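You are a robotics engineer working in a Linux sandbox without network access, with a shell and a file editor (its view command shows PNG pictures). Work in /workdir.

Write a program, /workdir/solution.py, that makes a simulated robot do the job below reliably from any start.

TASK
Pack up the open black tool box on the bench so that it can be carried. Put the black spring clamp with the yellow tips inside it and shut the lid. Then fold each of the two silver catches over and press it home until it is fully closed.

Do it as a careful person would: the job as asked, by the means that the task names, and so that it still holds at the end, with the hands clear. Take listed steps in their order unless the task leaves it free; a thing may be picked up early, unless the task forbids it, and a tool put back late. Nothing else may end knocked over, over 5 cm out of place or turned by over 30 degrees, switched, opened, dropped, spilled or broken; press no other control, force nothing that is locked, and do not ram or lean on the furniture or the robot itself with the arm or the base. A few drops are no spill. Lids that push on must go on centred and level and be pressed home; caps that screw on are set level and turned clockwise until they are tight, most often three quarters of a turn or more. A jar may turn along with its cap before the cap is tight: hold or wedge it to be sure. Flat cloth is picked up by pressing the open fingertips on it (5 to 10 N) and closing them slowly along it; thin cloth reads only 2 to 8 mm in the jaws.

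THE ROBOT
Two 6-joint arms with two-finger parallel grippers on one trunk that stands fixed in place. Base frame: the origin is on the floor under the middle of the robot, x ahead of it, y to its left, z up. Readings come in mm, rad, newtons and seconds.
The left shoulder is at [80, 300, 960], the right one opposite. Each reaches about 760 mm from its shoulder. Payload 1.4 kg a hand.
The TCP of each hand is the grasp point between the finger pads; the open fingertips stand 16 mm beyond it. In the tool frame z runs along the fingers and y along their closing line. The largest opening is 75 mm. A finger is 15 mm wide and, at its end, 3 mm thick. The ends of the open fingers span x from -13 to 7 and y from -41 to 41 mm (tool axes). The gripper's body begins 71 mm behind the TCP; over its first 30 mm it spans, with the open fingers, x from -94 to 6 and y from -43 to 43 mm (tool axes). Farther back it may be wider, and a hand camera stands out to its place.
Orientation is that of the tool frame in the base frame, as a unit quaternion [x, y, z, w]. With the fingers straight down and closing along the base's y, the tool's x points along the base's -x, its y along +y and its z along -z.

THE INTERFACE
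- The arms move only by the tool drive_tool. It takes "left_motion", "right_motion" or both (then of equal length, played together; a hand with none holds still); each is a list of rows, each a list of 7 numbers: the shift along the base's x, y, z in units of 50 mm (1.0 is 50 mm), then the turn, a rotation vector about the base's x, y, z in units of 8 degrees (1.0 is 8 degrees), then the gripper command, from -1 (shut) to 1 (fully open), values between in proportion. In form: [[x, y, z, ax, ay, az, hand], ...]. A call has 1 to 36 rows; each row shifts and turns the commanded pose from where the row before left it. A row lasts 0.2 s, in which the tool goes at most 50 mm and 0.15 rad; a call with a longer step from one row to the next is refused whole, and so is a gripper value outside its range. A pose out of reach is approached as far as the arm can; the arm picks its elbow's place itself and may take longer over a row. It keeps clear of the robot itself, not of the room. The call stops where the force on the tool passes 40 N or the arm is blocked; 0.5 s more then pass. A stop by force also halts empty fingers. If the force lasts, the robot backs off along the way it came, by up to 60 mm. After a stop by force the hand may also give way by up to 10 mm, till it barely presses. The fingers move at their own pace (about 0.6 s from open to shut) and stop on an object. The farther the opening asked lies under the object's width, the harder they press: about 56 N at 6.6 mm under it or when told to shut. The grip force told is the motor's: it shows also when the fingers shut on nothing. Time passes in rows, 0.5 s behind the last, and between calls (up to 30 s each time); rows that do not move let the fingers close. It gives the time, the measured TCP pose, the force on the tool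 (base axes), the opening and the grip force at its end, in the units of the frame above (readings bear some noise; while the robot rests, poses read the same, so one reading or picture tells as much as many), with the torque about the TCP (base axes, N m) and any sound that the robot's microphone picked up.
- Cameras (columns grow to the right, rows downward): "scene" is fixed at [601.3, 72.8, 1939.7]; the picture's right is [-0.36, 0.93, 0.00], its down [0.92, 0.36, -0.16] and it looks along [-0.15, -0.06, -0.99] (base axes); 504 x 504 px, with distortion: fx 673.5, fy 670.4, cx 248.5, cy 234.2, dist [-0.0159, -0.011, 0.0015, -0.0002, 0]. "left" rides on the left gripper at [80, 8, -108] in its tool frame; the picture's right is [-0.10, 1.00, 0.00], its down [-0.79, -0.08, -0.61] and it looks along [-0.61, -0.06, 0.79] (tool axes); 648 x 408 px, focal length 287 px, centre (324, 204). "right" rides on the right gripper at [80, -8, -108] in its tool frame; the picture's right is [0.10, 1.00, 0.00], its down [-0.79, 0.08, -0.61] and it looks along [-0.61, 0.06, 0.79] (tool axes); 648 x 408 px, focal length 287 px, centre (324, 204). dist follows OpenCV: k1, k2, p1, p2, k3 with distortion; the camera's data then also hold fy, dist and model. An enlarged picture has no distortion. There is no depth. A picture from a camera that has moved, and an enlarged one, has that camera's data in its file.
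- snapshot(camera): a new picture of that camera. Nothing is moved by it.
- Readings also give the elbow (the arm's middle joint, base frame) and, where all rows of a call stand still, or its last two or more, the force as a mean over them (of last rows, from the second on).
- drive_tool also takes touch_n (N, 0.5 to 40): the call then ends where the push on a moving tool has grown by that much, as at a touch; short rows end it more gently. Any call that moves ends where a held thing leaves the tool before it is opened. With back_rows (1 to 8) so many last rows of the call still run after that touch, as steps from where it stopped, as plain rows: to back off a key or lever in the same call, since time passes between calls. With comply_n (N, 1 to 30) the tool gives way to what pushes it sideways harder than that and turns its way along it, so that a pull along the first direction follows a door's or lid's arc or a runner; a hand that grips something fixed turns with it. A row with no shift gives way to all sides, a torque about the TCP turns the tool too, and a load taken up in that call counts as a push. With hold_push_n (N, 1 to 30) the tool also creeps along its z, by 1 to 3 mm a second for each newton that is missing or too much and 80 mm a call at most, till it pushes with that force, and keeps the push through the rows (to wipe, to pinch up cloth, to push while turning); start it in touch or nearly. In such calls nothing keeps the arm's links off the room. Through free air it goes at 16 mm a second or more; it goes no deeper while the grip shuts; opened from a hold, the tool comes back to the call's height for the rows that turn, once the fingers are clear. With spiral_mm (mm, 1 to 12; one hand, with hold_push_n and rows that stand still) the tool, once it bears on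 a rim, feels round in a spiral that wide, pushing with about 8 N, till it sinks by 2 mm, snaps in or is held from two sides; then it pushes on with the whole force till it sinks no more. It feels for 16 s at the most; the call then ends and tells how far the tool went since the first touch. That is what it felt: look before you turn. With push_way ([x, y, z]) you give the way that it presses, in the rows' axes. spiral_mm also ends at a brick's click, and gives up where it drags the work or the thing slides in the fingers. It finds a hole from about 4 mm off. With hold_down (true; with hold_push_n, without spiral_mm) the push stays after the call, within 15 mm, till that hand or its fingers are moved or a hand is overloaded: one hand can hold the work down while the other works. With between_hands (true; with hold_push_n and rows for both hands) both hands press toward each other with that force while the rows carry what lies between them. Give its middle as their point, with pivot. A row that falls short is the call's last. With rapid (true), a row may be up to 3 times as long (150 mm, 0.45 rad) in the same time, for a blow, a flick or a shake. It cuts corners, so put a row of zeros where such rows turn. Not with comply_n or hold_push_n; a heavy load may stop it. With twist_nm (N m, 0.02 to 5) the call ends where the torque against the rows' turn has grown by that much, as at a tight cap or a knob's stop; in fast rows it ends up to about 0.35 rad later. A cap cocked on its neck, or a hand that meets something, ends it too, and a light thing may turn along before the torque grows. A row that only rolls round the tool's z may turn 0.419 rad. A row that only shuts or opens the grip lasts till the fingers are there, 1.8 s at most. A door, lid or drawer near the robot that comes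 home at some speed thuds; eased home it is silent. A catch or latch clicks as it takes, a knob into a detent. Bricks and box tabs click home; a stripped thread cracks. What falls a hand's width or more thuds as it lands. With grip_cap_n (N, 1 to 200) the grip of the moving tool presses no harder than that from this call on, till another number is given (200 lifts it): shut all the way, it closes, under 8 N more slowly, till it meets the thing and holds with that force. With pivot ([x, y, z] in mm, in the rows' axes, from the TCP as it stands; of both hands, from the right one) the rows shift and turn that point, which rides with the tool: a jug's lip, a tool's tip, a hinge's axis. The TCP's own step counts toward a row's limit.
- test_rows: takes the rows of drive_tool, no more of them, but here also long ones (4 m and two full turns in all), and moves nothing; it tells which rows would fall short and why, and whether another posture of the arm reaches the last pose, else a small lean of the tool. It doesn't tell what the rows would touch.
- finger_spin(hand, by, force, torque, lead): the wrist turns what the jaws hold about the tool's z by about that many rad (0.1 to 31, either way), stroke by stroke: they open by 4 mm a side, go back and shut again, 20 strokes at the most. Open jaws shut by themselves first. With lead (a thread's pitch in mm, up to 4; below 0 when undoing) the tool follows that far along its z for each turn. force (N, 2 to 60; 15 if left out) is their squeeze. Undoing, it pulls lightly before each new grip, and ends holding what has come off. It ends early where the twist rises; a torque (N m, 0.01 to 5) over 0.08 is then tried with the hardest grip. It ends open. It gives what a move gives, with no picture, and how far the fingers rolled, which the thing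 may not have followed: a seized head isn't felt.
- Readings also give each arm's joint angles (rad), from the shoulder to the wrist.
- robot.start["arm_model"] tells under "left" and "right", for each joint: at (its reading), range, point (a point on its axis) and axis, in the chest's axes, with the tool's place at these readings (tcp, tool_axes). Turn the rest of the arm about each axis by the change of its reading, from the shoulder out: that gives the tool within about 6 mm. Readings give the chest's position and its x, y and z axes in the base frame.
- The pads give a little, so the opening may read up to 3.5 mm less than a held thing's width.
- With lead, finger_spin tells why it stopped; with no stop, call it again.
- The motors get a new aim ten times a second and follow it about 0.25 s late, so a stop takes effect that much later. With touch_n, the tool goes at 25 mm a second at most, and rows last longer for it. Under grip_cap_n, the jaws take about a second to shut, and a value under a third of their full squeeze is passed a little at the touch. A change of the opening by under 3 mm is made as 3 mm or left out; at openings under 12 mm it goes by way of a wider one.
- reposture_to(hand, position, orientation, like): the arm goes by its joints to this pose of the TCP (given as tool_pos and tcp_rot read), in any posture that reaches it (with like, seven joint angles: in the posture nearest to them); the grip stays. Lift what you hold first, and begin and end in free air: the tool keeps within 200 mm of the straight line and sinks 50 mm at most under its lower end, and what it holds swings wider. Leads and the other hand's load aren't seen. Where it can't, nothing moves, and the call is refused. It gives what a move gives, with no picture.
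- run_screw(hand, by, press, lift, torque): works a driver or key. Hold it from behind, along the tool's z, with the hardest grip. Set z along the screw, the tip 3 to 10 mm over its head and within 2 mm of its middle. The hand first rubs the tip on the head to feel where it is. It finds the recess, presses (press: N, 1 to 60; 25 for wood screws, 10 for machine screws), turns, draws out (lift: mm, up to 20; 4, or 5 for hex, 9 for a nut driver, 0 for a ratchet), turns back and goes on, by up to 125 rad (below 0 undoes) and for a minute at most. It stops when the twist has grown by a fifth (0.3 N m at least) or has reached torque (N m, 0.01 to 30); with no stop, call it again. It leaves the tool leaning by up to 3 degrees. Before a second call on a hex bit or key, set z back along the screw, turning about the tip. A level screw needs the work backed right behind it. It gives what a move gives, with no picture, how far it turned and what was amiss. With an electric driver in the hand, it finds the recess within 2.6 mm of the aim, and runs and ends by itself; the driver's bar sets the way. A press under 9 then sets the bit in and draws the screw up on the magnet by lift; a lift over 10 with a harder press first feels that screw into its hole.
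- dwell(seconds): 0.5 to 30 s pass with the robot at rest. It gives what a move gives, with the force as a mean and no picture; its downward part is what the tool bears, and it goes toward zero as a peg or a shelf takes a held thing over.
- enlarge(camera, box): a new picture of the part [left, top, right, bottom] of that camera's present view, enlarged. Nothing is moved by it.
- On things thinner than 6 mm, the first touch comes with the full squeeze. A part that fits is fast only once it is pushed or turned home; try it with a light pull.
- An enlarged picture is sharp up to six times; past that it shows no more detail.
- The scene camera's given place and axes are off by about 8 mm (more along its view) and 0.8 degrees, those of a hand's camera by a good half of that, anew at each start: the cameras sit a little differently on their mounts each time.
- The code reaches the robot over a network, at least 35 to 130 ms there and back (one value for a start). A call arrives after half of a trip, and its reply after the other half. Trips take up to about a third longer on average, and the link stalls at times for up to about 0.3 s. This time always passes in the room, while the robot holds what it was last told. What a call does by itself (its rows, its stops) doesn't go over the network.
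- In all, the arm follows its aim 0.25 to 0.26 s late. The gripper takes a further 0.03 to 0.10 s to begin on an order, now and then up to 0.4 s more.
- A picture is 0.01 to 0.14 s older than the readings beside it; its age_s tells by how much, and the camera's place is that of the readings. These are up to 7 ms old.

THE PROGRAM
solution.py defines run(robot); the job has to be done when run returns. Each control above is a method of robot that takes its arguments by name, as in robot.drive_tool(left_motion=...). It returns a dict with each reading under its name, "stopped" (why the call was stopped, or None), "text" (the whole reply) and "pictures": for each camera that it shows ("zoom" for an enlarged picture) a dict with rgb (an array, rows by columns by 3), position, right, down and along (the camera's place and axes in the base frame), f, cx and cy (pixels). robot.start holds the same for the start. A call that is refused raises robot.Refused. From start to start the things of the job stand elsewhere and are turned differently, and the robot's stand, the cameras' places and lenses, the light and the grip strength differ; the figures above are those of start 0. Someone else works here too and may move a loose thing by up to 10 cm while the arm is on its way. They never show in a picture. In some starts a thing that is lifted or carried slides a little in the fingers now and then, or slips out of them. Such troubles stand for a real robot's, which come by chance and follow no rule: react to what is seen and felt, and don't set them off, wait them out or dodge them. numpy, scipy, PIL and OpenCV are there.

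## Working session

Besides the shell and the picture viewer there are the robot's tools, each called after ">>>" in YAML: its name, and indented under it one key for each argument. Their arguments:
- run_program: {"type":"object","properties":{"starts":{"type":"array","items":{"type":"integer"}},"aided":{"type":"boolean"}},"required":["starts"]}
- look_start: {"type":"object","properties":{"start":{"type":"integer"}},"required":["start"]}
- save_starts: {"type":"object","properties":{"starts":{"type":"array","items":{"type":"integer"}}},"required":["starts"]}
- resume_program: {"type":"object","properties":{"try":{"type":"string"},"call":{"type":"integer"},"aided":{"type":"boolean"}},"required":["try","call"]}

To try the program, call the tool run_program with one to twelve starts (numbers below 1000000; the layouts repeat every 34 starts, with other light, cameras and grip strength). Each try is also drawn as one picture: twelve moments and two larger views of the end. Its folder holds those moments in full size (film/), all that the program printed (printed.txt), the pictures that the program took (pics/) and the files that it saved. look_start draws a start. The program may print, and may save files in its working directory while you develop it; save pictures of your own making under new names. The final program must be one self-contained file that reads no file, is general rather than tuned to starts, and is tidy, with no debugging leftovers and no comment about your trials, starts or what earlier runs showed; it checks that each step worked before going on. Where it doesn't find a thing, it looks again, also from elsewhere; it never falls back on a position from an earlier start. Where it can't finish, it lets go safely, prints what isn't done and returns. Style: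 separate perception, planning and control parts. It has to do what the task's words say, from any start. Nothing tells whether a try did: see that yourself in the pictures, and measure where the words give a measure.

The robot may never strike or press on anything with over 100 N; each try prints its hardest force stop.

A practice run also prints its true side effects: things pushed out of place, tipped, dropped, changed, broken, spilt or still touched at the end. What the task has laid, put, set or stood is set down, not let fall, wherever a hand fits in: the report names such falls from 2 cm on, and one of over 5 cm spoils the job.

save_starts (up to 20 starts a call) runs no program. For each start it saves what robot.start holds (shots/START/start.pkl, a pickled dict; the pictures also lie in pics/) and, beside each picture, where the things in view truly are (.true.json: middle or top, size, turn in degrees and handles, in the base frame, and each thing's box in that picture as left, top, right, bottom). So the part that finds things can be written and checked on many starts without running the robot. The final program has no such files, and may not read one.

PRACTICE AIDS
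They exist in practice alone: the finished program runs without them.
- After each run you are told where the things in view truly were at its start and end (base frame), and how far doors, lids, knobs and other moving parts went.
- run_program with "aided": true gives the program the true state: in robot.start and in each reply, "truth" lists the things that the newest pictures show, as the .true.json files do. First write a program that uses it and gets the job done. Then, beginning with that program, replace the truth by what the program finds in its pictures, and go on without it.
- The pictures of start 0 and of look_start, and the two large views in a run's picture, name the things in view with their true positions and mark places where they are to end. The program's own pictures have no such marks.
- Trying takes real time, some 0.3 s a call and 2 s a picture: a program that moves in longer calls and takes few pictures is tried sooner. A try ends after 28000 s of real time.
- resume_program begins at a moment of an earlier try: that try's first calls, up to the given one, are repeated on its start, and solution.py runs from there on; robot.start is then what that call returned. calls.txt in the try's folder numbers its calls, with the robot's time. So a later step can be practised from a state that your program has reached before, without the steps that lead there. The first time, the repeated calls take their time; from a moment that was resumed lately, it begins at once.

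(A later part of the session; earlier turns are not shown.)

```bash
cd /workdir; cat src/p3_finding.py src/p3b_eyes.py dev/log.py dev/dv.py dev/ed.py
```

```text
BOX_SEEN, CLAMP_SEEN, CLAMP_SEEN_FROM_ABOVE = 0.55, 0.45, 0.62  # the share of the edges that has to be found


class Sighting:
    """Where a thing was seen, how the camera is truly turned against its reading, and how well that fits."""

    def __init__(self, pose, twist, fit):
        self.pose, self.twist, self.support, self.count = pose, twist, fit.support, fit.count
        self.merit = fit.support * fit.count


def locate(view, pivot, edges_for, guess, spread, guesses=None):
    """Fits a level thing near a guess. The spread is of its x, y, z and yaw and of the camera's turn about a pivot."""

    def thing(x):
        return Pose(guess.p + x[..., :3], turn(x[..., 3:4] * Z) @ guess.R)

    def camera_for(x):
        twist = turn(x[..., 4:])
        return thing(x).inverse() @ Pose(pivot + twist @ (view.pose.p - pivot), twist @ view.pose.R)

    fit = fit_model(view, edges_for, camera_for, spread, guesses)
    return Sighting(thing(fit.x), turn(fit.x[4:]), fit)


def fit_mount(view, hand, opening):
    """The camera's true place on the hand, from where it sees the fingers, and how well that fits."""
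    mount, edges = hand.inverse() @ view.pose, finger_edges(opening)
    fit = fit_model(view, lambda camera: edges, mount.nudged, (4, 4, 4, 0.007, 0.007, 0.007))
    return mount.nudged(fit.x), fit.support


def hide_hand(view, hand, opening):
    for side in (-1, 1):
        view.hide(hand.place([(x, side * (opening / 2 + y), z) for z, low, thickness in FINGER
                              for x in (low, FINGER_EDGE) for y in (0, thickness)]))
    view.hide(hand.place(grid([-96, FINGER_EDGE], [-55, 55], [-64, -100])))


def hide_box(view, box, lid, catches):
    for solid in box_solids(lid):
        view.hide(box.place(solid))
    for place, angle in zip(CATCH_PLACES, catches):
        plate = grid([-CATCH_HALF_WIDTH, CATCH_HALF_WIDTH], [CATCH_FACE], [0, CATCH_LENGTH])
        view.hide(catch_pose(box, place, angle).place(plate))


def search_box(view, lid, catches):
    """Looks for the box all over the part of the bench that the arms reach, in the scene camera's view."""
    middle = Pose((560, 0, BENCH_HEIGHT))
    guesses = grid(np.arange(-180, 181, 12), np.arange(-240, 241, 12), [0], np.radians(np.arange(-36, 37, 4)), [0], [0], [0])
    look = box_edges(view, lid, catches)
    rough = locate(view, middle.p, look, middle, (150, 150, 5, 0.5, 0.002, 0.002, 0.002), guesses)
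    return locate(view, rough.pose.p, look, rough.pose, (10, 10, 10, 0.03, 0.01, 0.01, 0.001))


def plan_view(view, centre, half_size, cell):
    """A picture's maps and usable part as seen from straight above on a level square; rows run along y."""
    steps = np.arange(-half_size, half_size + cell / 2, cell)
    points = centre + np.stack([*np.meshgrid(steps, steps), np.zeros((len(steps), len(steps)))], -1)
    pixels = view.project(points)
    return points, sample(view.maps, pixels), view.shows(pixels)


def clamp_guesses(view, centre, half_size, channels, count=4, cell=3.0):
    """The poses around a point at which the picture looks most like the clamp."""
    points, maps, usable = plan_view(view, centre + CLAMP_LEVEL * Z, half_size + 90, cell)
    narrow = cv2.morphologyEx(maps, cv2.MORPH_BLACKHAT, cv2.getStructuringElement(cv2.MORPH_ELLIPSE, (11, 11)))
    narrow = cv2.GaussianBlur(np.clip(narrow[..., :2] / [1.0, 0.7], 0, 1) * usable[..., None], (0, 0), 1.0)
    lines = {SHADE: (CLAMP_ARM[1:], CLAMP_ARM[1:] * MIRROR), YELLOW: (CLAMP_SLEEVE, CLAMP_SLEEVE * MIRROR, CLAMP_JAWS)}
    yaws, reach = np.radians(np.arange(0, 360, 6)), int(100 / cell)
    scores = np.zeros((len(yaws),) + usable.shape)
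    for channel in channels:
        for line in lines[channel]:
            spots = resample(line, 4)[0][:, :3]
            for score, yaw in zip(scores, yaws):
                columns, rows, _ = np.round(spots @ turn(yaw * Z).T / cell).astype(int).T + reach
                kernel = np.zeros((2 * reach + 1,) * 2)
                np.add.at(kernel, (rows, columns), 1 / len(spots))
                score += cv2.filter2D(narrow[..., channel], -1, kernel, borderType=cv2.BORDER_CONSTANT)
    guesses = []
    for _ in range(count):
        index, row, column = np.unravel_index(np.argmax(scores), scores.shape)
        guesses.append(Pose.flat(*points[row, column, :2], centre[2], yaws[index]))
        alike = np.cos(yaws - yaws[index]) > 0.85
        scores[alike, max(row - 8, 0):row + 9, max(column - 8, 0):column + 9] = 0
    return guesses


def search_clamp(view, pivot, centre, half_size, twist, in_box=False):
    """Looks for the clamp around a point of the bench or, by its yellow parts alone, of the box's floor."""
    channels = (YELLOW,) if in_box else (SHADE, YELLOW)
    edges_for = clamp_edges(view)
    sightings = [locate(view, guess.p if pivot is None else pivot, edges_for, guess, (8, 8, 6, 0.08, twist, twist, 0.001))
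                 for guess in clamp_guesses(view, centre, half_size, channels)]
    return max(sightings, key=lambda sighting: sighting.merit)


def find_litter(view, clamp, half_size=160.0, cell=4.0):
    """Balls over whatever else stands out from the bench around the clamp."""
    points, maps, usable = plan_view(view, clamp.p + 9 * Z, half_size, cell)
    white = (60 * (maps[..., BLUE] - 3)).clip(0, 255).astype(np.uint8)
    filled = np.where(usable, white, np.median(white[usable])).astype(np.uint8)
    contrast = (white - cv2.medianBlur(filled, 15).astype(float)) / 60
    marked = (usable & ((contrast > 0.25) | (contrast < -0.6))).astype(np.uint8)
    spots = points[cv2.erode(marked, np.ones((3, 3))) > 0]
    balls = np.pad(spots, ((0, 0), (0, 1)), constant_values=8.0)
    balls = balls[ball_gap(balls[:, None], place_balls(clamp, clamp_balls())) > 3]
    return balls[np.unique(np.round(balls[:, :2] / 7), axis=0, return_index=True)[1]]


class Eyes:
    """The cameras. The room is mapped as the fixed camera sees it; a hand's camera tells where that hand is in it."""

    def __init__(self, robot, room):
        self.robot, self.room, self.scene_pose = robot, room, None
        for arm in room.arms:
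            self.check_mount(arm, robot.start["pictures"][arm.side])

    @staticmethod
    def check_mount(arm, picture):
        """Learns where the camera sits on a hand from a picture of its open fingers, unless that is well known."""
        if arm.mount_support < 0.8 and arm.opening > FULL_OPENING - 5:
            mount, support = fit_mount(View(picture), arm.kinematics.forward(arm.angles), arm.opening)
            if support > max(arm.mount_support, 0.5):
                arm.mount, arm.mount_support = mount, support

    def picture(self, camera):
        return self.robot.snapshot(camera=camera)["pictures"][camera]

    def view(self, arm=None, picture=None):
        """A view from a hand's camera or else from the fixed one, with the robot masked out."""
        picture = picture or self.picture(arm.side if arm else "scene")
        view = View(picture, arm.pose @ arm.mount if arm else self.scene_pose)
        for each in self.room.arms:
            if each is arm:
                hide_hand(view, arm.pose, arm.opening)
            else:
                view.hide_balls(each.balls(each.angles, np.vstack([hand_balls(each.opening), each.load])), 14)
        return view

    def find_box(self):
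        """Finds the box from above; its standing on the bench sets the fixed camera right."""
        view = self.view()
        seen = search_box(view, self.room.lid, self.room.catches)
        if seen.support < BOX_SEEN:
            return False
        self.room.box = Pose((*seen.pose.p[:2], BENCH_HEIGHT), seen.pose.R)
        self.scene_pose = Pose(self.room.box.p + seen.twist @ (view.pose.p - seen.pose.p), seen.twist @ view.pose.R)
        return True

    def watch_box(self):
        """Follows the box from above; tells by how much it has been moved."""
        view, box = self.view(), self.room.box
        edges_for = box_edges(view, self.room.lid, self.room.catches)
        seen = max((locate(view, box.p, edges_for, box, (shift, shift, 0.1, shift / 300, 1e-4, 1e-4, 1e-4))
                    for shift in (4, 60)), key=lambda sighting: sighting.merit)
        moved = box.distance_to(seen.pose, BOX_HALF_LENGTH)
        if seen.support < BOX_SEEN or moved < 4:
            return 0.0
        self.room.box = Pose((*seen.pose.p[:2], BENCH_HEIGHT), seen.pose.R)
        return moved

    def sight_box(self, arm, doubt, lids=()):
        """Sets a hand right, which may be off by about `doubt` mm, by how its camera sees the box.

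        If the lid may also stand at other angles, it is taken to be at the one that fits best.
        """
        picture = self.picture(arm.side)
        self.check_mount(arm, picture)
        view, hand, room = self.view(arm, picture), arm.pose, self.room
        spread = doubt * np.array([1, 1, 0.7, 0.001, 0.003, 0.003, 0.003])
        sightings = {lid: locate(view, hand.p, box_edges(view, lid, room.catches), room.box, spread)
                     for lid in (room.lid, *lids)}
        lid, seen = max(sightings.items(), key=lambda item: item[1].support)
        if seen.support < BOX_SEEN or seen.count < 100:
            return False
        room.lid = lid
        arm.correct(room.box @ seen.pose.inverse() @ Pose(hand.p, seen.twist @ hand.R))
        return True

    def find_clamp(self, arm=None):
        """Searches a new view for the clamp: in the box, then on the bench around it."""
        view, room = self.view(arm), self.room
        pivot, twist = (arm.pose.p, 0.01) if arm else (None, 0.001)
        inside = search_clamp(view, pivot, room.box.at(BOX_FLOOR * Z), BOX_HALF_LENGTH, twist, in_box=True)
        hide_box(view, room.box, room.lid, room.catches)
        outside = search_clamp(view, pivot, room.box.at(150 * Y), 330, twist)
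        seen = max(inside, outside, key=lambda sighting: sighting.merit)
        if seen.support < (CLAMP_SEEN if arm else CLAMP_SEEN_FROM_ABOVE) or seen.count < 40:
            return False
        floor = BENCH_HEIGHT + BOX_FLOOR * room.is_in_box(seen.pose.p)
        room.clamp = Pose((*seen.pose.p[:2], floor), seen.pose.R)
        if not arm and not room.is_in_box(seen.pose.p):
            room.litter = find_litter(view, room.clamp)
        return True

    def sight_clamp(self, arm):
        """Looks at the clamp from close by. A small offset is put down to the hand, the rest to the clamp."""
        view, hand, room = self.view(arm), arm.pose, self.room
        hide_box(view, room.box, room.lid, room.catches)
        seen = max(locate(view, hand.p, clamp_edges(view), room.clamp, (8, 8, 5, 0.06, 0.006, 0.006, 0.001)),
                   search_clamp(view, hand.p, room.clamp.p, 130, 0.006), key=lambda sighting: sighting.merit)
        if seen.support < CLAMP_SEEN or seen.count < 40:
            return False
        offset = seen.pose.p - room.clamp.p
        share = np.r_[offset[:2] * (np.linalg.norm(offset[:2]) < 12), offset[2]].clip(-6, 6)
        arm.shift = arm.shift - share
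        room.clamp = Pose((*(seen.pose.p - share)[:2], room.clamp.p[2]), seen.pose.R)
        return True

    def held_pose(self, arm, guess):
        """How the clamp sits in a hand, in the tool frame; None if it is not seen there."""
        view = self.view(arm)
        fit = fit_model(view, clamp_edges(view), lambda x: guess.nudged(x).inverse() @ arm.mount,
                        (6, 4, 6, 0.08, 0.15, 0.08))
        return guess.nudged(fit.x) if fit.support > CLAMP_SEEN and fit.count > 40 else None


# ---- development logging (never in the final file)
import pickle as _pk, time as _tm, traceback as _tb
np.set_printoptions(precision=1, suppress=True, linewidth=220)
_F = open("dbg.txt", "w"); _LOG = []; _T = {}; _S = {"n": 0, "pic": 0}
def _w(*a): print(*a, file=_F, flush=True)
def _deg(x): x = np.array(x, float); x[..., 3:] = np.degrees(x[..., 3:]); return x
class _Proxy:
    def __init__(s, r): s.r = r; s.start = r.start; s.Refused = r.Refused; s.truth(r.start)
    def truth(s, rep):
        for t in rep.get("truth") or []: _T[t["name"]] = t
    def drive_tool(s, **k):
        rep = s.r.drive_tool(**k); _S["n"] += 1; _S["rep"] = rep
        extra = [l for l in rep["text"].split("\n") if l and not l.startswith(("left_", "right_", "chest", "clock", "truth"))]
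        if rep["stopped"] or any("heard" in l or "short" in l for l in extra): _w("   !! call", _S["n"], rep["stopped"], extra)
        return rep
    def snapshot(s, camera):
        rep = s.r.snapshot(camera=camera); _S["n"] += 1; _S["pic"] += 1; s.truth(rep); _S["picture"] = rep["pictures"][camera]; _S["cam"] = camera; _S["truth"] = rep.get("truth"); return rep
    def __getattr__(s, n): return getattr(s.r, n)
def _state(room):
    return dict(box=room.box and (room.box.p, room.box.R), clamp=room.clamp and (room.clamp.p, room.clamp.R), lid=room.lid, catches=list(room.catches), litter=room.litter,
                arms=[{k: ((v.p, v.R) if isinstance(v, Pose) else np.copy(v)) for k, v in a.__dict__.items() if k not in ("kinematics", "side")} for a in room.arms])
def _true(room):
    out = ""
    if "tool box" in _T:
        tb = Pose.flat(*_T["tool box"]["centre"][:2], 860, 0); out += f"TRUE box {tb.p[:2]} {_T['tool box'].get('yaw')}"
        out += " " + str([_T[n].get("now") for n in ("tool box lid", "tool box right catch", "tool box left catch") if n in _T])
        if "spring clamp" in _T and room.clamp is not None:
            t = _T["spring clamp"]; c = Pose.flat(*t["handles"][0][:2], 860, np.radians(t["yaw"])) @ Pose((43, 0, 0))
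            out += f" clamp err {_deg((tb.inverse() @ c).change_to(room.box.inverse() @ room.clamp))[[0, 1, 5]]}"
    return out
_locate, _fitm = locate, fit_model
def fit_model(*a, **k):
    f = _fitm(*a, **k); _S.setdefault("fits", []).append((round(float(f.support), 2), f.count)); return f
def _eye(name):
    f = getattr(Eyes, name)
    def g(self, *a, **k):
        before = _state(self.room); sp = self.scene_pose; _S["fits"] = []; arm = a[0] if a and isinstance(a[0], Arm) else None; h = arm and arm.pose; t = _tm.process_time()
        r = f(self, *a, **k)
        if arm:
            m = arm.kinematics.forward(arm.angles).inverse() @ View(_S["picture"]).pose; d = np.linalg.norm(np.abs(m.p) - [80, 8, 108])
        if name != "held_pose": show = r
        else: show = r and _deg(a[1].change_to(r))
        if name == "sight_box": show = f"{r} lid {self.room.lid}"
        _w(f"  [{_S['n']}/p{_S['pic']}] {name} {arm.side if arm else ''} -> {show}", sorted(_S["fits"], key=lambda f: -f[0] * f[1])[:3], f"hand+={_deg(h.change_to(arm.pose))}" if arm else "", _true(self.room), f"{_tm.process_time() - t:.1f}s")
        _LOG.append(dict(name=name, n=_S["pic"], side=arm and arm.side, pic=_S["picture"], before=before, after=_state(self.room), scene=sp and (sp.p, sp.R), truth=_S["truth"], args=[(x.p, x.R) if isinstance(x, Pose) else x for x in a if not isinstance(x, Arm)]))
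        return r
    setattr(Eyes, name, g)
for _n in [n for n, v in Eyes.__dict__.items() if callable(v) and n not in ("__init__", "picture", "view", "check_mount")]: _eye(_n)
def _step(name):
    f = getattr(Packer, name)
    def g(self, *a, **k):
        _w(f"[{_S['n']}] {name}", *[x.side if isinstance(x, Arm) else x for x in a if isinstance(x, (Arm, int))])
        try: return f(self, *a, **k)
        except Exception as e: _w(f"  raised in {name}: {e!r}"); raise
    setattr(Packer, name, g)
for _n in [n for n, v in Packer.__dict__.items() if callable(v) and n not in ("__init__", "persist", "stand_off", "go_to_lookout", "press", "grasp_still_suits", "check_hold")]: _step(_n)
_follow, _grip, _drive, _press, _pg, _pl = Rig.follow, Rig.set_grip, Rig.drive, Rig.press, plan_grasp, Packer.lay_clamp
def _fol(self, arm, postures, speed, *a, **k):
    _follow(self, arm, postures, speed, *a, **k); e = _deg(arm.pose_at(postures[-1]).change_to(arm.pose))
    _w(f"    [{_S['n']}] follow {arm.side[0]} at {self.room.box.local(arm.pose.p).round()} err {e[:3]} {np.linalg.norm(e[3:]):.1f}d F {np.round(_S['rep'][arm.side + '_force'])} w {arm.opening:.0f}", "touch" if k.get("touching") else "")
def _gr(self, arm, opening, *a, **k): _grip(self, arm, opening, *a, **k); _w(f"    [{_S['n']}] grip {arm.side[0]} {opening:.0f} -> {arm.opening:.1f}")
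def _dr(self, ways, *a, **k):
    _drive(self, ways, *a, **k)
    if _S.get("press"): _w(f"     [{_S['n']}] press", *[f"{a.side[0]} {self.room.box.local(a.pose.at(FINGERTIP))} F {np.round(_S['rep'][a.side + '_force'])} off {np.linalg.norm(a.kinematics.forward(a.aim).p - a.kinematics.forward(a.angles).p):.0f}" for a in ways])
def _pr(self, ways, *a, **k):
    _S["press"] = True; _w("    press axes", *[(a.pose.R[:, 2] * 100).round() for a in ways])
    try: return _press(self, ways, *a, **k)
    finally: _S["press"] = False
def plan_grasp(room, arm):
    g = _pg(room, arm); _w("    grasp site", g.held.inverse().p[:2].round(), "lean", round(np.degrees(np.arcsin(g.snug.R[2, 1]))), "tilt", round(np.degrees(np.arccos(-g.snug.R[2, 2]))), "clamp", room.box.local(room.clamp.p), round(np.degrees(room.clamp.yaw)), "litter", len(room.litter)); return g
Rig.follow, Rig.set_grip, Rig.drive, Rig.press = _fol, _gr, _dr, _pr
_run = run
def run(robot):
    try: _run(_Proxy(robot))
    except Exception: _w(_tb.format_exc()); print(_tb.format_exc()[-600:])
    finally: _pk.dump((robot.start, _LOG), open("log.pkl", "wb"))
import glob,json,pickle,time
exec(''.join(open(f).read() for f in sorted(glob.glob('/workdir/src/p*.py'))))
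np.set_printoptions(precision=1,suppress=True,linewidth=200)
def loadpic(path):
    c=json.load(open(path.replace('.png','.json'))); c['rgb']=cv2.imread(path)[:,:,::-1].copy(); return c
def things(s): return {x['name']:x for x in json.load(open(f'/workdir/shots/{s}/pics/000_scene.true.json'))['things']}
def start(s): return pickle.load(open(f'/workdir/shots/{s}/start.pkl','rb'))
def draw(pic,view,edges,cam,sc=1.5,crop=None,text='',gamma=.6):
    im=cv2.resize((255*(pic['rgb']/255.)**gamma).astype(np.uint8),None,fx=sc,fy=sc,interpolation=cv2.INTER_CUBIC)
    px=view.project(edges.points,cam); ok=view.shows(px); e=edges[ok]; px=px[ok]
    if len(px):
      off,st=edge_offsets(view,e,px,e.normals(view,cam),3)
      for p,o,s in zip(px,off,st):
        cv2.circle(im,tuple(np.round(((p+.5)*sc-.5)*16).astype(int).tolist()),18,(0,255,0) if abs(o)<1.5 and s>.2 else (255,0,0),-1,cv2.LINE_AA,4)
    if crop is not None:
        x0,y0,x1,y1=[int(c*sc) for c in crop]; im=np.pad(im,((600,600),(600,600),(0,0)))[y0+600:y1+600,x0+600:x1+600].copy()
    cv2.putText(im,text,(4,14),0,.45,(0,255,255)); return im
def sheet(ims,nc,path='/workdir/pics/m.png'):
    h=max(i.shape[0] for i in ims); w=max(i.shape[1] for i in ims)
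    ims=[np.pad(i,((0,h-i.shape[0]),(0,w-i.shape[1]),(0,0))) for i in ims]; ims+=[0*ims[0]]*(-len(ims)%nc)
    cv2.imwrite(path,np.vstack([np.hstack(ims[i:i+nc]) for i in range(0,len(ims),nc)])[:,:,::-1])
def deg(x): x=np.array(x,float); x[...,3:]=np.degrees(x[...,3:]); return x
def loadlog(d):
    st,LOG=pickle.load(open(f'/workdir/runs/{d}/log.pkl','rb')); return st,LOG
def tr(e,name):
    for t in e['truth'] or []:
        if t['name']==name: return t
def true_box(st): return Pose((*tr(st,'tool box')['centre'][:2],860.))
def mounts(st,LOG):
    M={}
    for side in ('left','right'):
        fs=[]
        for e in LOG:
            if e['side']==side and e['w']>70:
                v=View(e['pic']); m=Pose(*e['pose']).inverse()@v.pose; ed=finger_edges(e['w'])
                fs.append(fit_model(v,lambda c:ed,m.nudged,[4,4,4,.007,.007,.007]))
        if fs:
            best=sorted(fs,key=lambda f:-f.support)[:3]; M[side]=(m.nudged(np.mean([f.x for f in best],0)),fs)
    return M
def hide_hand(v,hand,w):
    for side in (-1,1):
        P=np.array([(x,side*(w/2+t*k),z) for z,low,t in FINGER for x in (low,7) for k in (0,1)]); v.hide(hand.place(P))
    v.hide(hand.place(grid([-96,7],[-55,55],[-64,-100])))
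def restore(st,state):
    arms=[Arm(st,'left'),Arm(st,'right')]; room=Room(arms,state['box'] and Pose(*state['box'])); room.clamp=state['clamp'] and Pose(*state['clamp']); room.lid=state['lid']; room.catches=list(state['catches']); room.litter=state['litter']
    for a,d in zip(arms,state['arms']):
        for k,v in d.items(): setattr(a,k,Pose(*v) if isinstance(v,tuple) else (v if v.ndim else v.item()))
    return room
def replay(st,e,when='after'):
    room=restore(st,e[when]); eyes=Eyes.__new__(Eyes); eyes.room=room; eyes.scene_pose=e['scene'] and Pose(*e['scene']); eyes.picture=lambda c:e['pic']
    arm=e['side'] and room.arms[e['side']=='right']; return room,eyes,arm
def overlay(st,e,sc=1,crop=None):
    room,eyes,arm=replay(st,e); v=eyes.view(arm); cam=room.box.inverse()@v.pose; ed=[box_edges(v,room.lid,room.catches)(cam).placed(room.box)]
    if room.clamp: ed.append(clamp_edges(v)(room.clamp.inverse()@v.pose).placed(room.clamp))
    if arm:
        full=View(e['pic'],v.pose); ed=Edges.join(ed); ed=ed[v.shows(v.project(ed.points))]; ed=[ed,finger_edges(arm.opening).placed(arm.pose)]; v=full
    return draw(e['pic'],v,Edges.join(ed),v.pose,sc,crop,f"p{e['n']} {e['name']} {e['side']}")
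def show(run,ns,nc=2,sc=1.1):
    st,LOG=loadlog(run); sheet([overlay(st,e,sc) for n in ns for e in LOG if e['n']==n],nc)
def sub(p,*pairs):
    p='/workdir/'+('src/' if '/' not in p else '')+p; s=open(p).read()
    for a,b in pairs:
        if isinstance(a,tuple):
            i=s.index(a[0]); j=s.index(a[1],i) if a[1] else len(s); s=s[:i]+b+s[j:]
        else:
            assert a in s,(p,a); s=s.replace(a,b)
    open(p,'w').write(s)
```

```bash
cd /workdir; sed 's/"[a-z]* joints allow[^"]*",\?//g' runs/013_start14/dbg.txt | cut -c1-175 | sed -n '1,400p' | awk 'NR>=40' | head -150
```

```text
    grasp site [-29.  27.] lean -8 tilt 16 clamp [-19.4 160.8   0. ] 12 litter 0
    [22] grip l 40 -> 40.2
    [23] follow l at [-63. 188. 105.] err [ 2.4 -0.6  5.3] 1.3d F [-3.  2. -0.] w 40 
  [24/p11] sight_clamp left -> True [(0.6, 86), (0.59, 86), (0.32, 131)] hand+=[-3.6  6.   4.8  0.   0.   0. ] TRUE box [620. -35.] 180.0 [105.0, 100.0, 100.0] clamp err [ 0.3
    [25] follow l at [-60. 183.  48.] err [-0.9  0.2  0. ] 0.2d F [-9.  2. -2.] w 40 
  [26/p12] sight_clamp left -> True [(0.66, 88), (0.66, 87), (0.43, 94)] hand+=[-6.   1.1  5.4  0.   0.   0. ] TRUE box [620. -35.] 180.0 [105.0, 100.0, 100.0] clamp err [ 1.3
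    [27] follow l at [-59. 182.  49.] err [ 0.3 -0.2  0.9] 0.2d F [-13.   4.  -2.] w 40 
    [28] follow l at [-58. 181.  19.] err [-6.   2.  -2.1] 1.6d F [ 4. -0.  6.] w 40 touch
    [29] grip l 22 -> 22.2
    [30] follow l at [-58. 180.  19.] err [-6.2  1.9  1.5] 1.5d F [-1.  1.  3.] w 22 touch
    [31] grip l 0 -> 15.2
    [32] follow l at [-66. 186.  54.] err [ -4.1   1.3 -17.7] 2.8d F [ 4. -1. -2.] w 15 
[32] lay_clamp
  [33/p13] held_pose left -> [-1.3 -1.8 -2.7 -0.6 -0.7  2.7] [(0.5, 94)] hand+=[0. 0. 0. 0. 0. 0.] TRUE box [620. -35.] 180.0 [105.0, 100.0, 100.0] 0.1s
    [34] follow l at [-21. 218. 180.] err [-3.6 -1.  -2.2] 0.8d F [ 9. -3.  3.] w 15 
    [35] follow l at [-120.   30.  213.] err [-1.2  0.5  9.8] 1.0d F [ 7. -4.  4.] w 15 
  [36/p14] held_pose left -> [ -3.7   2.8 -12.    0.5  -3.4  -1.3] [(0.65, 81)] hand+=[0. 0. 0. 0. 0. 0.] TRUE box [620. -35.] 180.0 [105.0, 100.0, 100.0] 0.1s
[36] put_clamp_back
    [37] follow l at [-85. 166. 190.] err [-1.1  0.2 -5.6] 0.5d F [-7.  2. -6.] w 15 
    [38] follow l at [-25. 217. 119.] err [ 5.2 -0.2  7.6] 1.7d F [-13.   2.  -6.] w 15 
    [39] follow l at [-65. 186.  64.] err [-3.   1.2  0.2] 0.6d F [0. 1. 0.] w 15 
[39] set_clamp_down
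    [40] follow l at [-56. 181.  31.] err [-0.2  0.1 -3.7] 0.2d F [-12.   5.  -3.] w 15 
    [41] follow l at [-52. 179.  20.] err [0.  0.5 6.4] 0.2d F [-3.  1.  1.] w 15 touch
    [42] grip l 37 -> 37.4
    [43] follow l at [-61. 184.  61.] err [ 1.5 -1.2 -2.1] 0.3d F [13. -4.  4.] w 37 
[43] stow_clamp
[43] find_clamp
[43] take_bearings left
    [44] follow l at [-114.  324.  273.] err [-1.1 -0.6  2.5] 0.6d F [ 2. -1.  1.] w 37 
  [45/p15] watch_box  -> 0.0 [(0.84, 395), (0.84, 395)]  TRUE box [620. -35.] 180.0 [105.0, 100.0, 100.0] 0.3s
  [46/p16] sight_box left -> True lid 105.0 [(0.84, 248)] hand+=[  9.8  -5.9 -10.6  -0.   -0.1   0.1] TRUE box [620. -35.] 180.0 [105.0, 100.0, 100.0] 0.1s
  [47/p17] find_clamp  -> True [(0.78, 127), (0.86, 78), (0.39, 129)]  TRUE box [620. -35.] 180.0 [105.0, 100.0, 100.0] clamp err [0.4 0.2 0.6] 1.8s
[47] take_clamp
[47] reach_for_clamp
    grasp site [-51.  37.] lean -16 tilt 17 clamp [-13.1 159.9   0. ] 10 litter 2
    [48] grip l 46 -> 46.4
    [49] follow l at [-72. 203. 108.] err [3.6 0.4 5.6] 1.4d F [-10.   2.  -4.] w 46 
  [50/p18] sight_clamp left -> True [(0.59, 87), (0.59, 87), (0.4, 97)] hand+=[-2.5  5.9  4.3  0.   0.   0. ] TRUE box [620. -35.] 180.0 [105.0, 100.0, 100.0] clamp err [ 0.4 
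    [51] follow l at [-70. 197.  51.] err [ 2.7 -0.4 -0.4] 0.9d F [ 7. -1.  3.] w 46 
  [52/p19] sight_clamp left -> True [(0.54, 101), (0.51, 97), (0.44, 88)] hand+=[0. 0. 6. 0. 0. 0.] TRUE box [620. -35.] 180.0 [105.0, 100.0, 100.0] clamp err [14.1 -3.   0.9]
    grasp site [-52.  37.] lean -12 tilt 18 clamp [  0.6 156.7   0. ] 10 litter 2
    [53] grip l 46 -> 46.4
    [54] follow l at [-67. 193.  96.] err [ 2.9 -1.1 -5.1] 0.4d F [-6.  2. -4.] w 46 
  [55/p20] sight_clamp left -> True [(0.66, 92), (0.66, 92), (0.42, 87)] hand+=[ 1.7  0.4 -0.7  0.   0.   0. ] TRUE box [620. -35.] 180.0 [105.0, 100.0, 100.0] clamp err [14.1
    [56] follow l at [-70. 192.  44.] err [-5.4  1.3 -6.4] 2.1d F [13. -3.  2.] w 46 
  [57/p21] sight_clamp left -> True [(0.47, 112), (0.5, 105), (0.44, 86)] hand+=[0. 0. 6. 0. 0. 0.] TRUE box [620. -35.] 180.0 [105.0, 100.0, 100.0] clamp err [-2.7  1.   0.5]
    grasp site [-29.  27.] lean -8 tilt 16 clamp [-16.3 160.7   0. ] 10 litter 2
    [58] grip l 40 -> 40.2
    [59] follow l at [-63. 191. 107.] err [-2.8  0.7  7.6] 0.4d F [-14.   4.  -5.] w 40 
  [60/p22] sight_clamp left -> True [(0.64, 92), (0.63, 92), (0.3, 130)] hand+=[ 0.   0.  -3.8  0.   0.   0. ] TRUE box [620. -35.] 180.0 [105.0, 100.0, 100.0] clamp err [ 8.7
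  raised in reach_for_clamp: Mishap('the clamp does not stay in its place')
  raised in take_clamp: Mishap('the clamp does not stay in its place')
  raised in stow_clamp: Mishap('the clamp does not stay in its place')
[60] draw_back
    [61] follow l at [-57. 194. 163.] err [19.5 -5.1 19.6] 7.1d F [-12.   4.  -8.] w 40 touch
[61] stow_clamp
[61] find_clamp
[61] take_bearings left
    [62] follow l at [-116.  325.  273.] err [-2.8 -0.5  2.1] 0.3d F [7. 0. 5.] w 40 
  [63/p23] watch_box  -> 0.0 [(0.83, 395), (0.83, 395)]  TRUE box [620. -35.] 180.0 [105.0, 100.0, 100.0] clamp err [ 8.7 -3.   0.4] 0.3s
  [64/p24] sight_box left -> True lid 105.0 [(0.84, 247)] hand+=[ 1.7 -6.1 -6.9  0.1 -0.6 -0.1] TRUE box [620. -35.] 180.0 [105.0, 100.0, 100.0] clamp err [ 8.7 -3.   0.4] 0.1
  [65/p25] find_clamp  -> True [(0.76, 127), (0.86, 77), (0.4, 130)]  TRUE box [620. -35.] 180.0 [105.0, 100.0, 100.0] clamp err [-0.1  0.1  0.8] 1.7s
[65] take_clamp
[65] reach_for_clamp
    grasp site [-51.  37.] lean -16 tilt 17 clamp [-13.7 159.8   0. ] 10 litter 1
    [66] grip l 46 -> 46.4
    [67] follow l at [-54. 198.  98.] err [23.  -3.8 -4. ] 4.6d F [-3.  1. -5.] w 46 
  [68/p26] sight_clamp left -> True [(0.61, 87), (0.57, 86), (0.39, 97)] hand+=[ 0.  0. -6.  0.  0.  0.] TRUE box [620. -35.] 180.0 [105.0, 100.0, 100.0] clamp err [ 22.1 -10.
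    grasp site [-52.  37.] lean -12 tilt 18 clamp [  8.5 149.8   0. ] 9 litter 1
    [69] grip l 46 -> 46.4
    [70] follow l at [-78. 192.  99.] err [-16.7   3.9  -1.5] 3.8d F [13. -2.  4.] w 46 
  [71/p27] sight_clamp left -> True [(0.52, 96), (0.26, 126), (0.32, 92)] hand+=[0. 0. 6. 0. 0. 0.] TRUE box [620. -35.] 180.0 [105.0, 100.0, 100.0] clamp err [-18.7  -1.2   0
    grasp site [-50.  35.] lean -8 tilt 8 clamp [-32.3 158.5   0. ] 10 litter 1
    [72] grip l 46 -> 46.4
    [73] follow l at [-59. 184. 116.] err [32.3 -6.4 15.2] 9.3d F [-15.   3.  -8.] w 46 
  [74/p28] sight_clamp left -> True [(0.65, 91), (0.62, 88), (0.34, 89)] hand+=[0.  0.  2.8 0.  0.  0. ] TRUE box [620. -35.] 180.0 [105.0, 100.0, 100.0] clamp err [12.8 -5.1 
  raised in reach_for_clamp: Mishap('the clamp does not stay in its place')
  raised in take_clamp: Mishap('the clamp does not stay in its place')
  raised in stow_clamp: Mishap('the clamp does not stay in its place')
[74] draw_back
[74] stow_clamp
[74] find_clamp
[74] take_bearings left
    [75] follow l at [-126.  322.  259.] err [-12.8  -2.9 -11.2] 4.4d F [8. 1. 7.] w 46 
  [76/p29] watch_box  -> 0.0 [(0.84, 395), (0.84, 395)]  TRUE box [620. -35.] 180.0 [105.0, 100.0, 100.0] clamp err [12.8 -5.1  0.4] 0.3s
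  [77/p30] sight_box left -> True lid 105.0 [(0.85, 223)] hand+=[-1.5  0.3 -6.7 -0.3  0.5 -0.1] TRUE box [620. -35.] 180.0 [105.0, 100.0, 100.0] clamp err [12.8 -5.1  0.4] 0.2
  [78/p31] find_clamp  -> True [(0.78, 127), (0.87, 78), (0.37, 125)]  TRUE box [620. -35.] 180.0 [105.0, 100.0, 100.0] clamp err [-0.   0.1  0.7] 1.8s
[78] take_clamp
[78] reach_for_clamp
    grasp site [-51.  37.] lean -16 tilt 17 clamp [-13.5 159.8   0. ] 10 litter 2
    [79] grip l 46 -> 46.4
    [80] follow l at [-71. 203. 104.] err [5.5 0.9 1.6] 1.4d F [-6.  1. -2.] w 46 
  [81/p32] sight_clamp left -> True [(0.61, 87), (0.56, 87), (0.42, 93)] hand+=[-5.9  6.   6.   0.   0.   0. ] TRUE box [620. -35.] 180.0 [105.0, 100.0, 100.0] clamp err [-0. 
    [82] follow l at [-76. 196.  49.] err [-2.8  0.8 -2.2] 0.9d F [2. 0. 1.] w 46 
  [83/p33] sight_clamp left -> True [(0.6, 108), (0.59, 106), (0.41, 88)] hand+=[-6.   0.6  6.   0.   0.   0. ] TRUE box [620. -35.] 180.0 [105.0, 100.0, 100.0] clamp err [ 0.
    [84] follow l at [-73. 194.  56.] err [ 1.1 -1.2  4.7] 1.0d F [-15.   3.  -4.] w 46 
    [85] follow l at [-70. 194.  53.] err [ 3.6 -0.6  2. ] 1.0d F [ 3. -0.  2.] w 46 
    [86] follow l at [-61. 187.  42.] err [ 9.2 -1.  17.7] 3.5d F [-10.   2.   1.] w 46 touch
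    [87] grip l 29 -> 29.2
    [88] follow l at [-71. 188.  19.] err [-1.4  1.4  0.2] 0.7d F [11. -1.  4.] w 29 touch
    [89] grip l 0 -> 14.8
    [90] follow l at [-81. 199.  56.] err [ -5.6   0.8 -18.9] 3.4d F [ 0. -1. -3.] w 15 
[90] lay_clamp
  [91/p34] held_pose left -> None [(0.35, 85)] hand+=[0. 0. 0. 0. 0. 0.] TRUE box [620. -35.] 180.0 [105.0, 100.0, 100.0] 0.1s
    [92] follow l at [-28. 213. 132.] err [ 0.2 -0.4  3.6] 0.9d F [-0.  1. -3.] w 15 
    [93] follow l at [-51. 213. 175.] err [-3.   0.1 -3. ] 0.9d F [-0. -0. -3.] w 15 
    [94] follow l at [-126.   23.  209.] err [-0.2 -0.2 -3.3] 0.7d F [ 2. -1.  0.] w 15 
  [95/p35] held_pose left -> None [(0.39, 85)] hand+=[0. 0. 0. 0. 0. 0.] TRUE box [620. -35.] 180.0 [105.0, 100.0, 100.0] 0.1s
  [96/p36] watch_box  -> 0.0 [(0.85, 341), (0.85, 341)]  TRUE box [620. -35.] 180.0 [105.0, 100.0, 100.0] 0.4s
[96] set_clamp_down
    [97] follow l at [-123.   22.   74.] err [ 2.  -1.9 10.9] 1.8d F [-0. -0.  0.] w 15 
    [98] follow l at [-125.   23.   39.] err [-0.  -0.6 -5. ] 0.3d F [-3.  2.  0.] w 15 touch
    [99] follow l at [-125.   22.   40.] err [ 0.2 -1.8  3.6] 0.5d F [ 6. -5.  4.] w 15 touch
    [100] grip l 37 -> 36.7
    [101] follow l at [-123.   22.  209.] err [ 2.2 -1.2 -3.1] 0.3d F [ 2. -1. -0.] w 37 
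[101] stow_clamp
[101] find_clamp
[101] take_bearings left
    [102] follow l at [-115.  325.  269.] err [-1.7  0.1 -1.5] 0.4d F [6. 1. 5.] w 37 
  [103/p37] watch_box  -> 0.0 [(0.84, 395), (0.84, 395)]  TRUE box [620. -35.] 180.0 [105.0, 100.0, 100.0] 0.3s
  [104/p38] sight_box left -> True lid 105.0 [(0.88, 240)] hand+=[ 12.5  -7.6 -12.4   0.2   0.1  -0. ] TRUE box [620. -35.] 180.0 [105.0, 100.0, 100.0] 0.1s
  [105/p39] find_clamp  -> True [(0.9, 130), (0.52, 129), (0.44, 128)]  TRUE box [620. -35.] 180.0 [105.0, 100.0, 100.0] clamp err [1.5 1.  0. ] 1.9s
[105] shut_lid
[105] take_bearings left
    [106] follow l at [-112.  324.  275.] err [ 0.9 -0.6  4.2] 0.9d F [ 2. -1. -0.] w 37 
  [107/p40] watch_box  -> 0.0 [(0.84, 395), (0.84, 395)]  TRUE box [620. -35.] 180.0 [105.0, 100.0, 100.0] 0.3s
  [108/p41] sight_box left -> True lid 105.0 [(0.87, 256), (0.87, 256), (0.68, 305)] hand+=[ 0.   0.9 -0.8 -0.1  0.   0.2] TRUE box [620. -35.] 180.0 [105.0, 100.0, 100.0] 1.1
[108] lower_lid
    [109] grip r 75 -> 74.9
[109] take_bearings right
    [110] follow r at [-273. -293.  202.] err [1.8 0.3 0.9] 0.5d F [ 3. -1.  1.] w 75 
    [111] follow r at [-280. -253.  274.] err [ 0.8 -1.2  0.6] 0.4d F [-1. -1. -3.] w 75 
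    [112] follow r at [-299. -164.  299.] err [-4.1  0.5 -1.8] 0.7d F [ 1. -2.  0.] w 75 
  [113/p42] watch_box  -> 0.0 [(0.84, 396), (0.84, 396)]  TRUE box [620. -35.] 180.0 [105.0, 100.0, 100.0] 0.3s
  [114/p43] sight_box right -> True lid 105.0 [(0.65, 293)] hand+=[ 0.6 -8.4 10.9 -1.1 -2.4  1.6] TRUE box [620. -35.] 180.0 [105.0, 100.0, 100.0] 0.1s
    [115] follow r at [-262. -161.  285.] err [ 0.  -1.1 -1.1] 0.7d F [ 2. -1.  3.] w 75 
    [116] follow r at [-240. -178.  286.] err [ 0.2  0.1 -0.2] 0.2d F [ 4. -1.  2.] w 75 
    [117] follow r at [-184. -177.  282.] err [ 0.6  1.2 -3.6] 0.7d F [-3.  1. -2.] w 75 
    [118] follow r at [-178.   58.  171.] err [-2.2 -4.8 -5.9] 2.6d F [-3. -7. -2.] w 75 touch
    [119] follow r at [-224.   55.  172.] err [ 7.2 -7.1 -4.5] 2.1d F [ 5.  3. -2.] w 75 touch
[119] shut_lid
[119] take_bearings left
    [120] follow l at [-102.  357.  235.] err [-1.5  1.6 -0.9] 0.2d F [7. 3. 4.] w 37 
  [121/p44] watch_box  -> 46.20742154448028 [(0.76, 206), (0.61, 218)]  TRUE box [582. -27.] -178.0 [2.1, 100.0, 100.0] 0.3s
  [122/p45] sight_box left -> True lid 4.0 [(0.71, 281), (0.83, 239), (0.66, 294)] hand+=[ 2.8 -4.6  2.5  0.9 -0.3 -0.1] TRUE box [582. -27.] -178.0 [2.1, 100.0, 100.0] 1.0s
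[122] come_up_to left
    [123] grip l 0 -> 0.0
    [124] follow l at [-103.   84.  248.] err [-0.5 -0.7  2.3] 0.3d F [2. 1. 2.] w 0 
    [125] follow l at [-101.   84.  211.] err [ 1.1  0.2 -4.8] 0.4d F [ 8. -1.  4.] w 0 
```

```bash
cd /workdir; sed 's/"[a-z]* joints allow[^"]*",\?//g' runs/013_start21/dbg.txt | cut -c1-185 | head -60; ls runs/013_start21 runs/013_start21/film
```

```text
[0] survey
  [1/p1] find_box  -> True [(0.85, 356), (0.84, 355)]  TRUE box [570. -35.] 180.0 [105.0, 100.0, 100.0] 0.8s
    [2] follow l at [-192.  385.  153.] err [ 0.7  1.1 -1.6] 0.5d F [ 1.  0. -2.] w 75 
    [3] follow r at [-278. -317.  155.] err [-0.4 -0.8  0.1] 0.4d F [-0.  1. -2.] w 75 
[3] stow_clamp
[3] find_clamp
[3] take_bearings left
    [4] follow l at [-119.  323.  268.] err [-0.4 -1.5  2.3] 0.6d F [ 0.  0. -2.] w 75 
  [5/p2] watch_box  -> 0.0 [(0.84, 383), (0.84, 383)]  TRUE box [570. -35.] 180.0 [105.0, 100.0, 100.0] 0.3s
  [6/p3] sight_box left -> True lid 105.0 [(0.91, 223)] hand+=[-11.2   5.6   3.2  -1.9  -1.5   0.7] TRUE box [570. -35.] 180.0 [105.0, 100.0, 100.0] 0.1s
  [7/p4] find_clamp  -> True [(0.71, 126), (0.91, 86), (0.4, 129)]  TRUE box [570. -35.] 180.0 [105.0, 100.0, 100.0] clamp err [-0.5  2.8 -0.8] 1.7s
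[7] take_clamp
[7] reach_for_clamp
    grasp site [60.  6.] lean 28 tilt 28 clamp [102.2 215.6   0. ] 84 litter 29
    [8] grip l 42 -> 42.0
    [9] follow l at [ 78. 287. 106.] err [-0.6  2.9  5.4] 0.7d F [-6.  2. -0.] w 42 
  [10/p5] sight_clamp left -> True [(0.68, 86), (0.66, 86), (0.32, 119)] hand+=[-2.1 -1.6  1.   0.   0.   0. ] TRUE box [570. -35.] 180.0 [105.0, 100.0, 100.0] clamp err [-0.5  2.8 -0.2
    [11] follow l at [ 86. 280.  47.] err [-1.6 -0.7 -4. ] 1.0d F [-0. -0.  0.] w 42 
  [12/p6] sight_clamp left -> True [(0.69, 71), (0.68, 71), (0.4, 117)] hand+=[-1.  -0.5 -0.4  0.   0.   0. ] TRUE box [570. -35.] 180.0 [105.0, 100.0, 100.0] clamp err [-0.5  2.8  0. ]
    [13] follow l at [ 87. 279.  44.] err [-0.8 -1.1 -6.9] 0.4d F [10. -1.  0.] w 42 
    [14] follow l at [ 88. 281.  50.] err [ 0.3  0.4 -1.1] 0.2d F [-2.  1. -3.] w 42 
    [15] follow l at [102. 277.  34.] err [ 1.3 -0.6  7.7] 0.8d F [ 1. -0.  1.] w 42 touch
    [16] grip l 25 -> 25.0
    [17] follow l at [109. 276.  31.] err [ 6.2 -1.2 11.9] 1.7d F [ 4. -2.  4.] w 25 touch
    [18] grip l 0 -> 0.0
    [19] grip l 42 -> 42.2
    [20] follow l at [ 80. 282.  96.] err [ 2.2 -1.4 -4.9] 0.3d F [-5.  0. -3.] w 42 
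  raised in take_clamp: Mishap('the fingers did not close on the clamp as planned')
  raised in stow_clamp: Mishap('the fingers did not close on the clamp as planned')
[20] draw_back
[20] stow_clamp
[20] find_clamp
[20] take_bearings left
    [21] follow l at [-105.  353.  234.] err [-0.  -2.7  3.9] 0.7d F [7. 2. 4.] w 42 
  [22/p7] watch_box  -> 0.0 [(0.85, 383), (0.85, 383)]  TRUE box [570. -35.] 180.0 [105.0, 100.0, 100.0] clamp err [-30.7  15.    3. ] 0.3s
  [23/p8] sight_box left -> True lid 105.0 [(0.92, 218)] hand+=[ 0.9  0.  -2.7  0.1 -0.1  0.1] TRUE box [570. -35.] 180.0 [105.0, 100.0, 100.0] clamp err [-30.7  15.    3. ] 0.2s
  [24/p9] find_clamp  -> True [(0.9, 127), (0.93, 103), (0.5, 124)]  TRUE box [570. -35.] 180.0 [105.0, 100.0, 100.0] clamp err [ 0.2  2.5 -1. ] 1.7s
[24] take_clamp
[24] reach_for_clamp
  raised in reach_for_clamp: Mishap('the clamp lies where the hand cannot take it')
  raised in take_clamp: Mishap('the clamp lies where the hand cannot take it')
  raised in stow_clamp: Mishap('the clamp lies where the hand cannot take it')
[24] draw_back
[24] stow_clamp
[24] find_clamp
[24] take_bearings left
    [25] follow l at [-107.  356.  231.] err [-2.   0.6  0.5] 0.2d F [-7. -4. -5.] w 42 
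  [26/p10] watch_box  -> 0.0 [(0.85, 383), (0.85, 383)]  TRUE box [570. -35.] 180.0 [105.0, 100.0, 100.0] clamp err [ 0.2  2.5 -1. ] 0.3s
  [27/p11] sight_box left -> True lid 105.0 [(0.92, 222)] hand+=[-0.2  0.2  0.  -0.  -0.   0. ] TRUE box [570. -35.] 180.0 [105.0, 100.0, 100.0] clamp err [ 0.2  2.5 -1. ] 0.2s
  [28/p12] find_clamp  -> True [(0.9, 127), (0.92, 103), (0.52, 125)]  TRUE box [570. -35.] 180.0 [105.0, 100.0, 100.0] clamp err [ 0.2  2.5 -1. ] 1.7s
[28] take_clamp
[28] reach_for_clamp
  raised in reach_for_clamp: Mishap('the clamp lies where the hand cannot take it')
  raised in take_clamp: Mishap('the clamp lies where the hand cannot take it')
  raised in stow_clamp: Mishap('the clamp lies where the hand cannot take it')
[28] draw_back
[28] stow_clamp
[28] find_clamp
[28] take_bearings left
    [29] follow l at [-105.  356.  230.] err [-0.2  0.7 -0.1] 0.3d F [-3. -1. -2.] w 42 
runs/013_start21:
calls.txt
dbg.txt
film
film.png
log.pkl
pics
printed.txt
solution.py

runs/013_start21/film:
00_0s.png
01_6s.png
02_19s.png
03_31s.png
04_39s.png
05_43s.png
06_47s.png
07_53s.png
08_57s.png
09_60s.png
10_65s.png
11_74s.png
```

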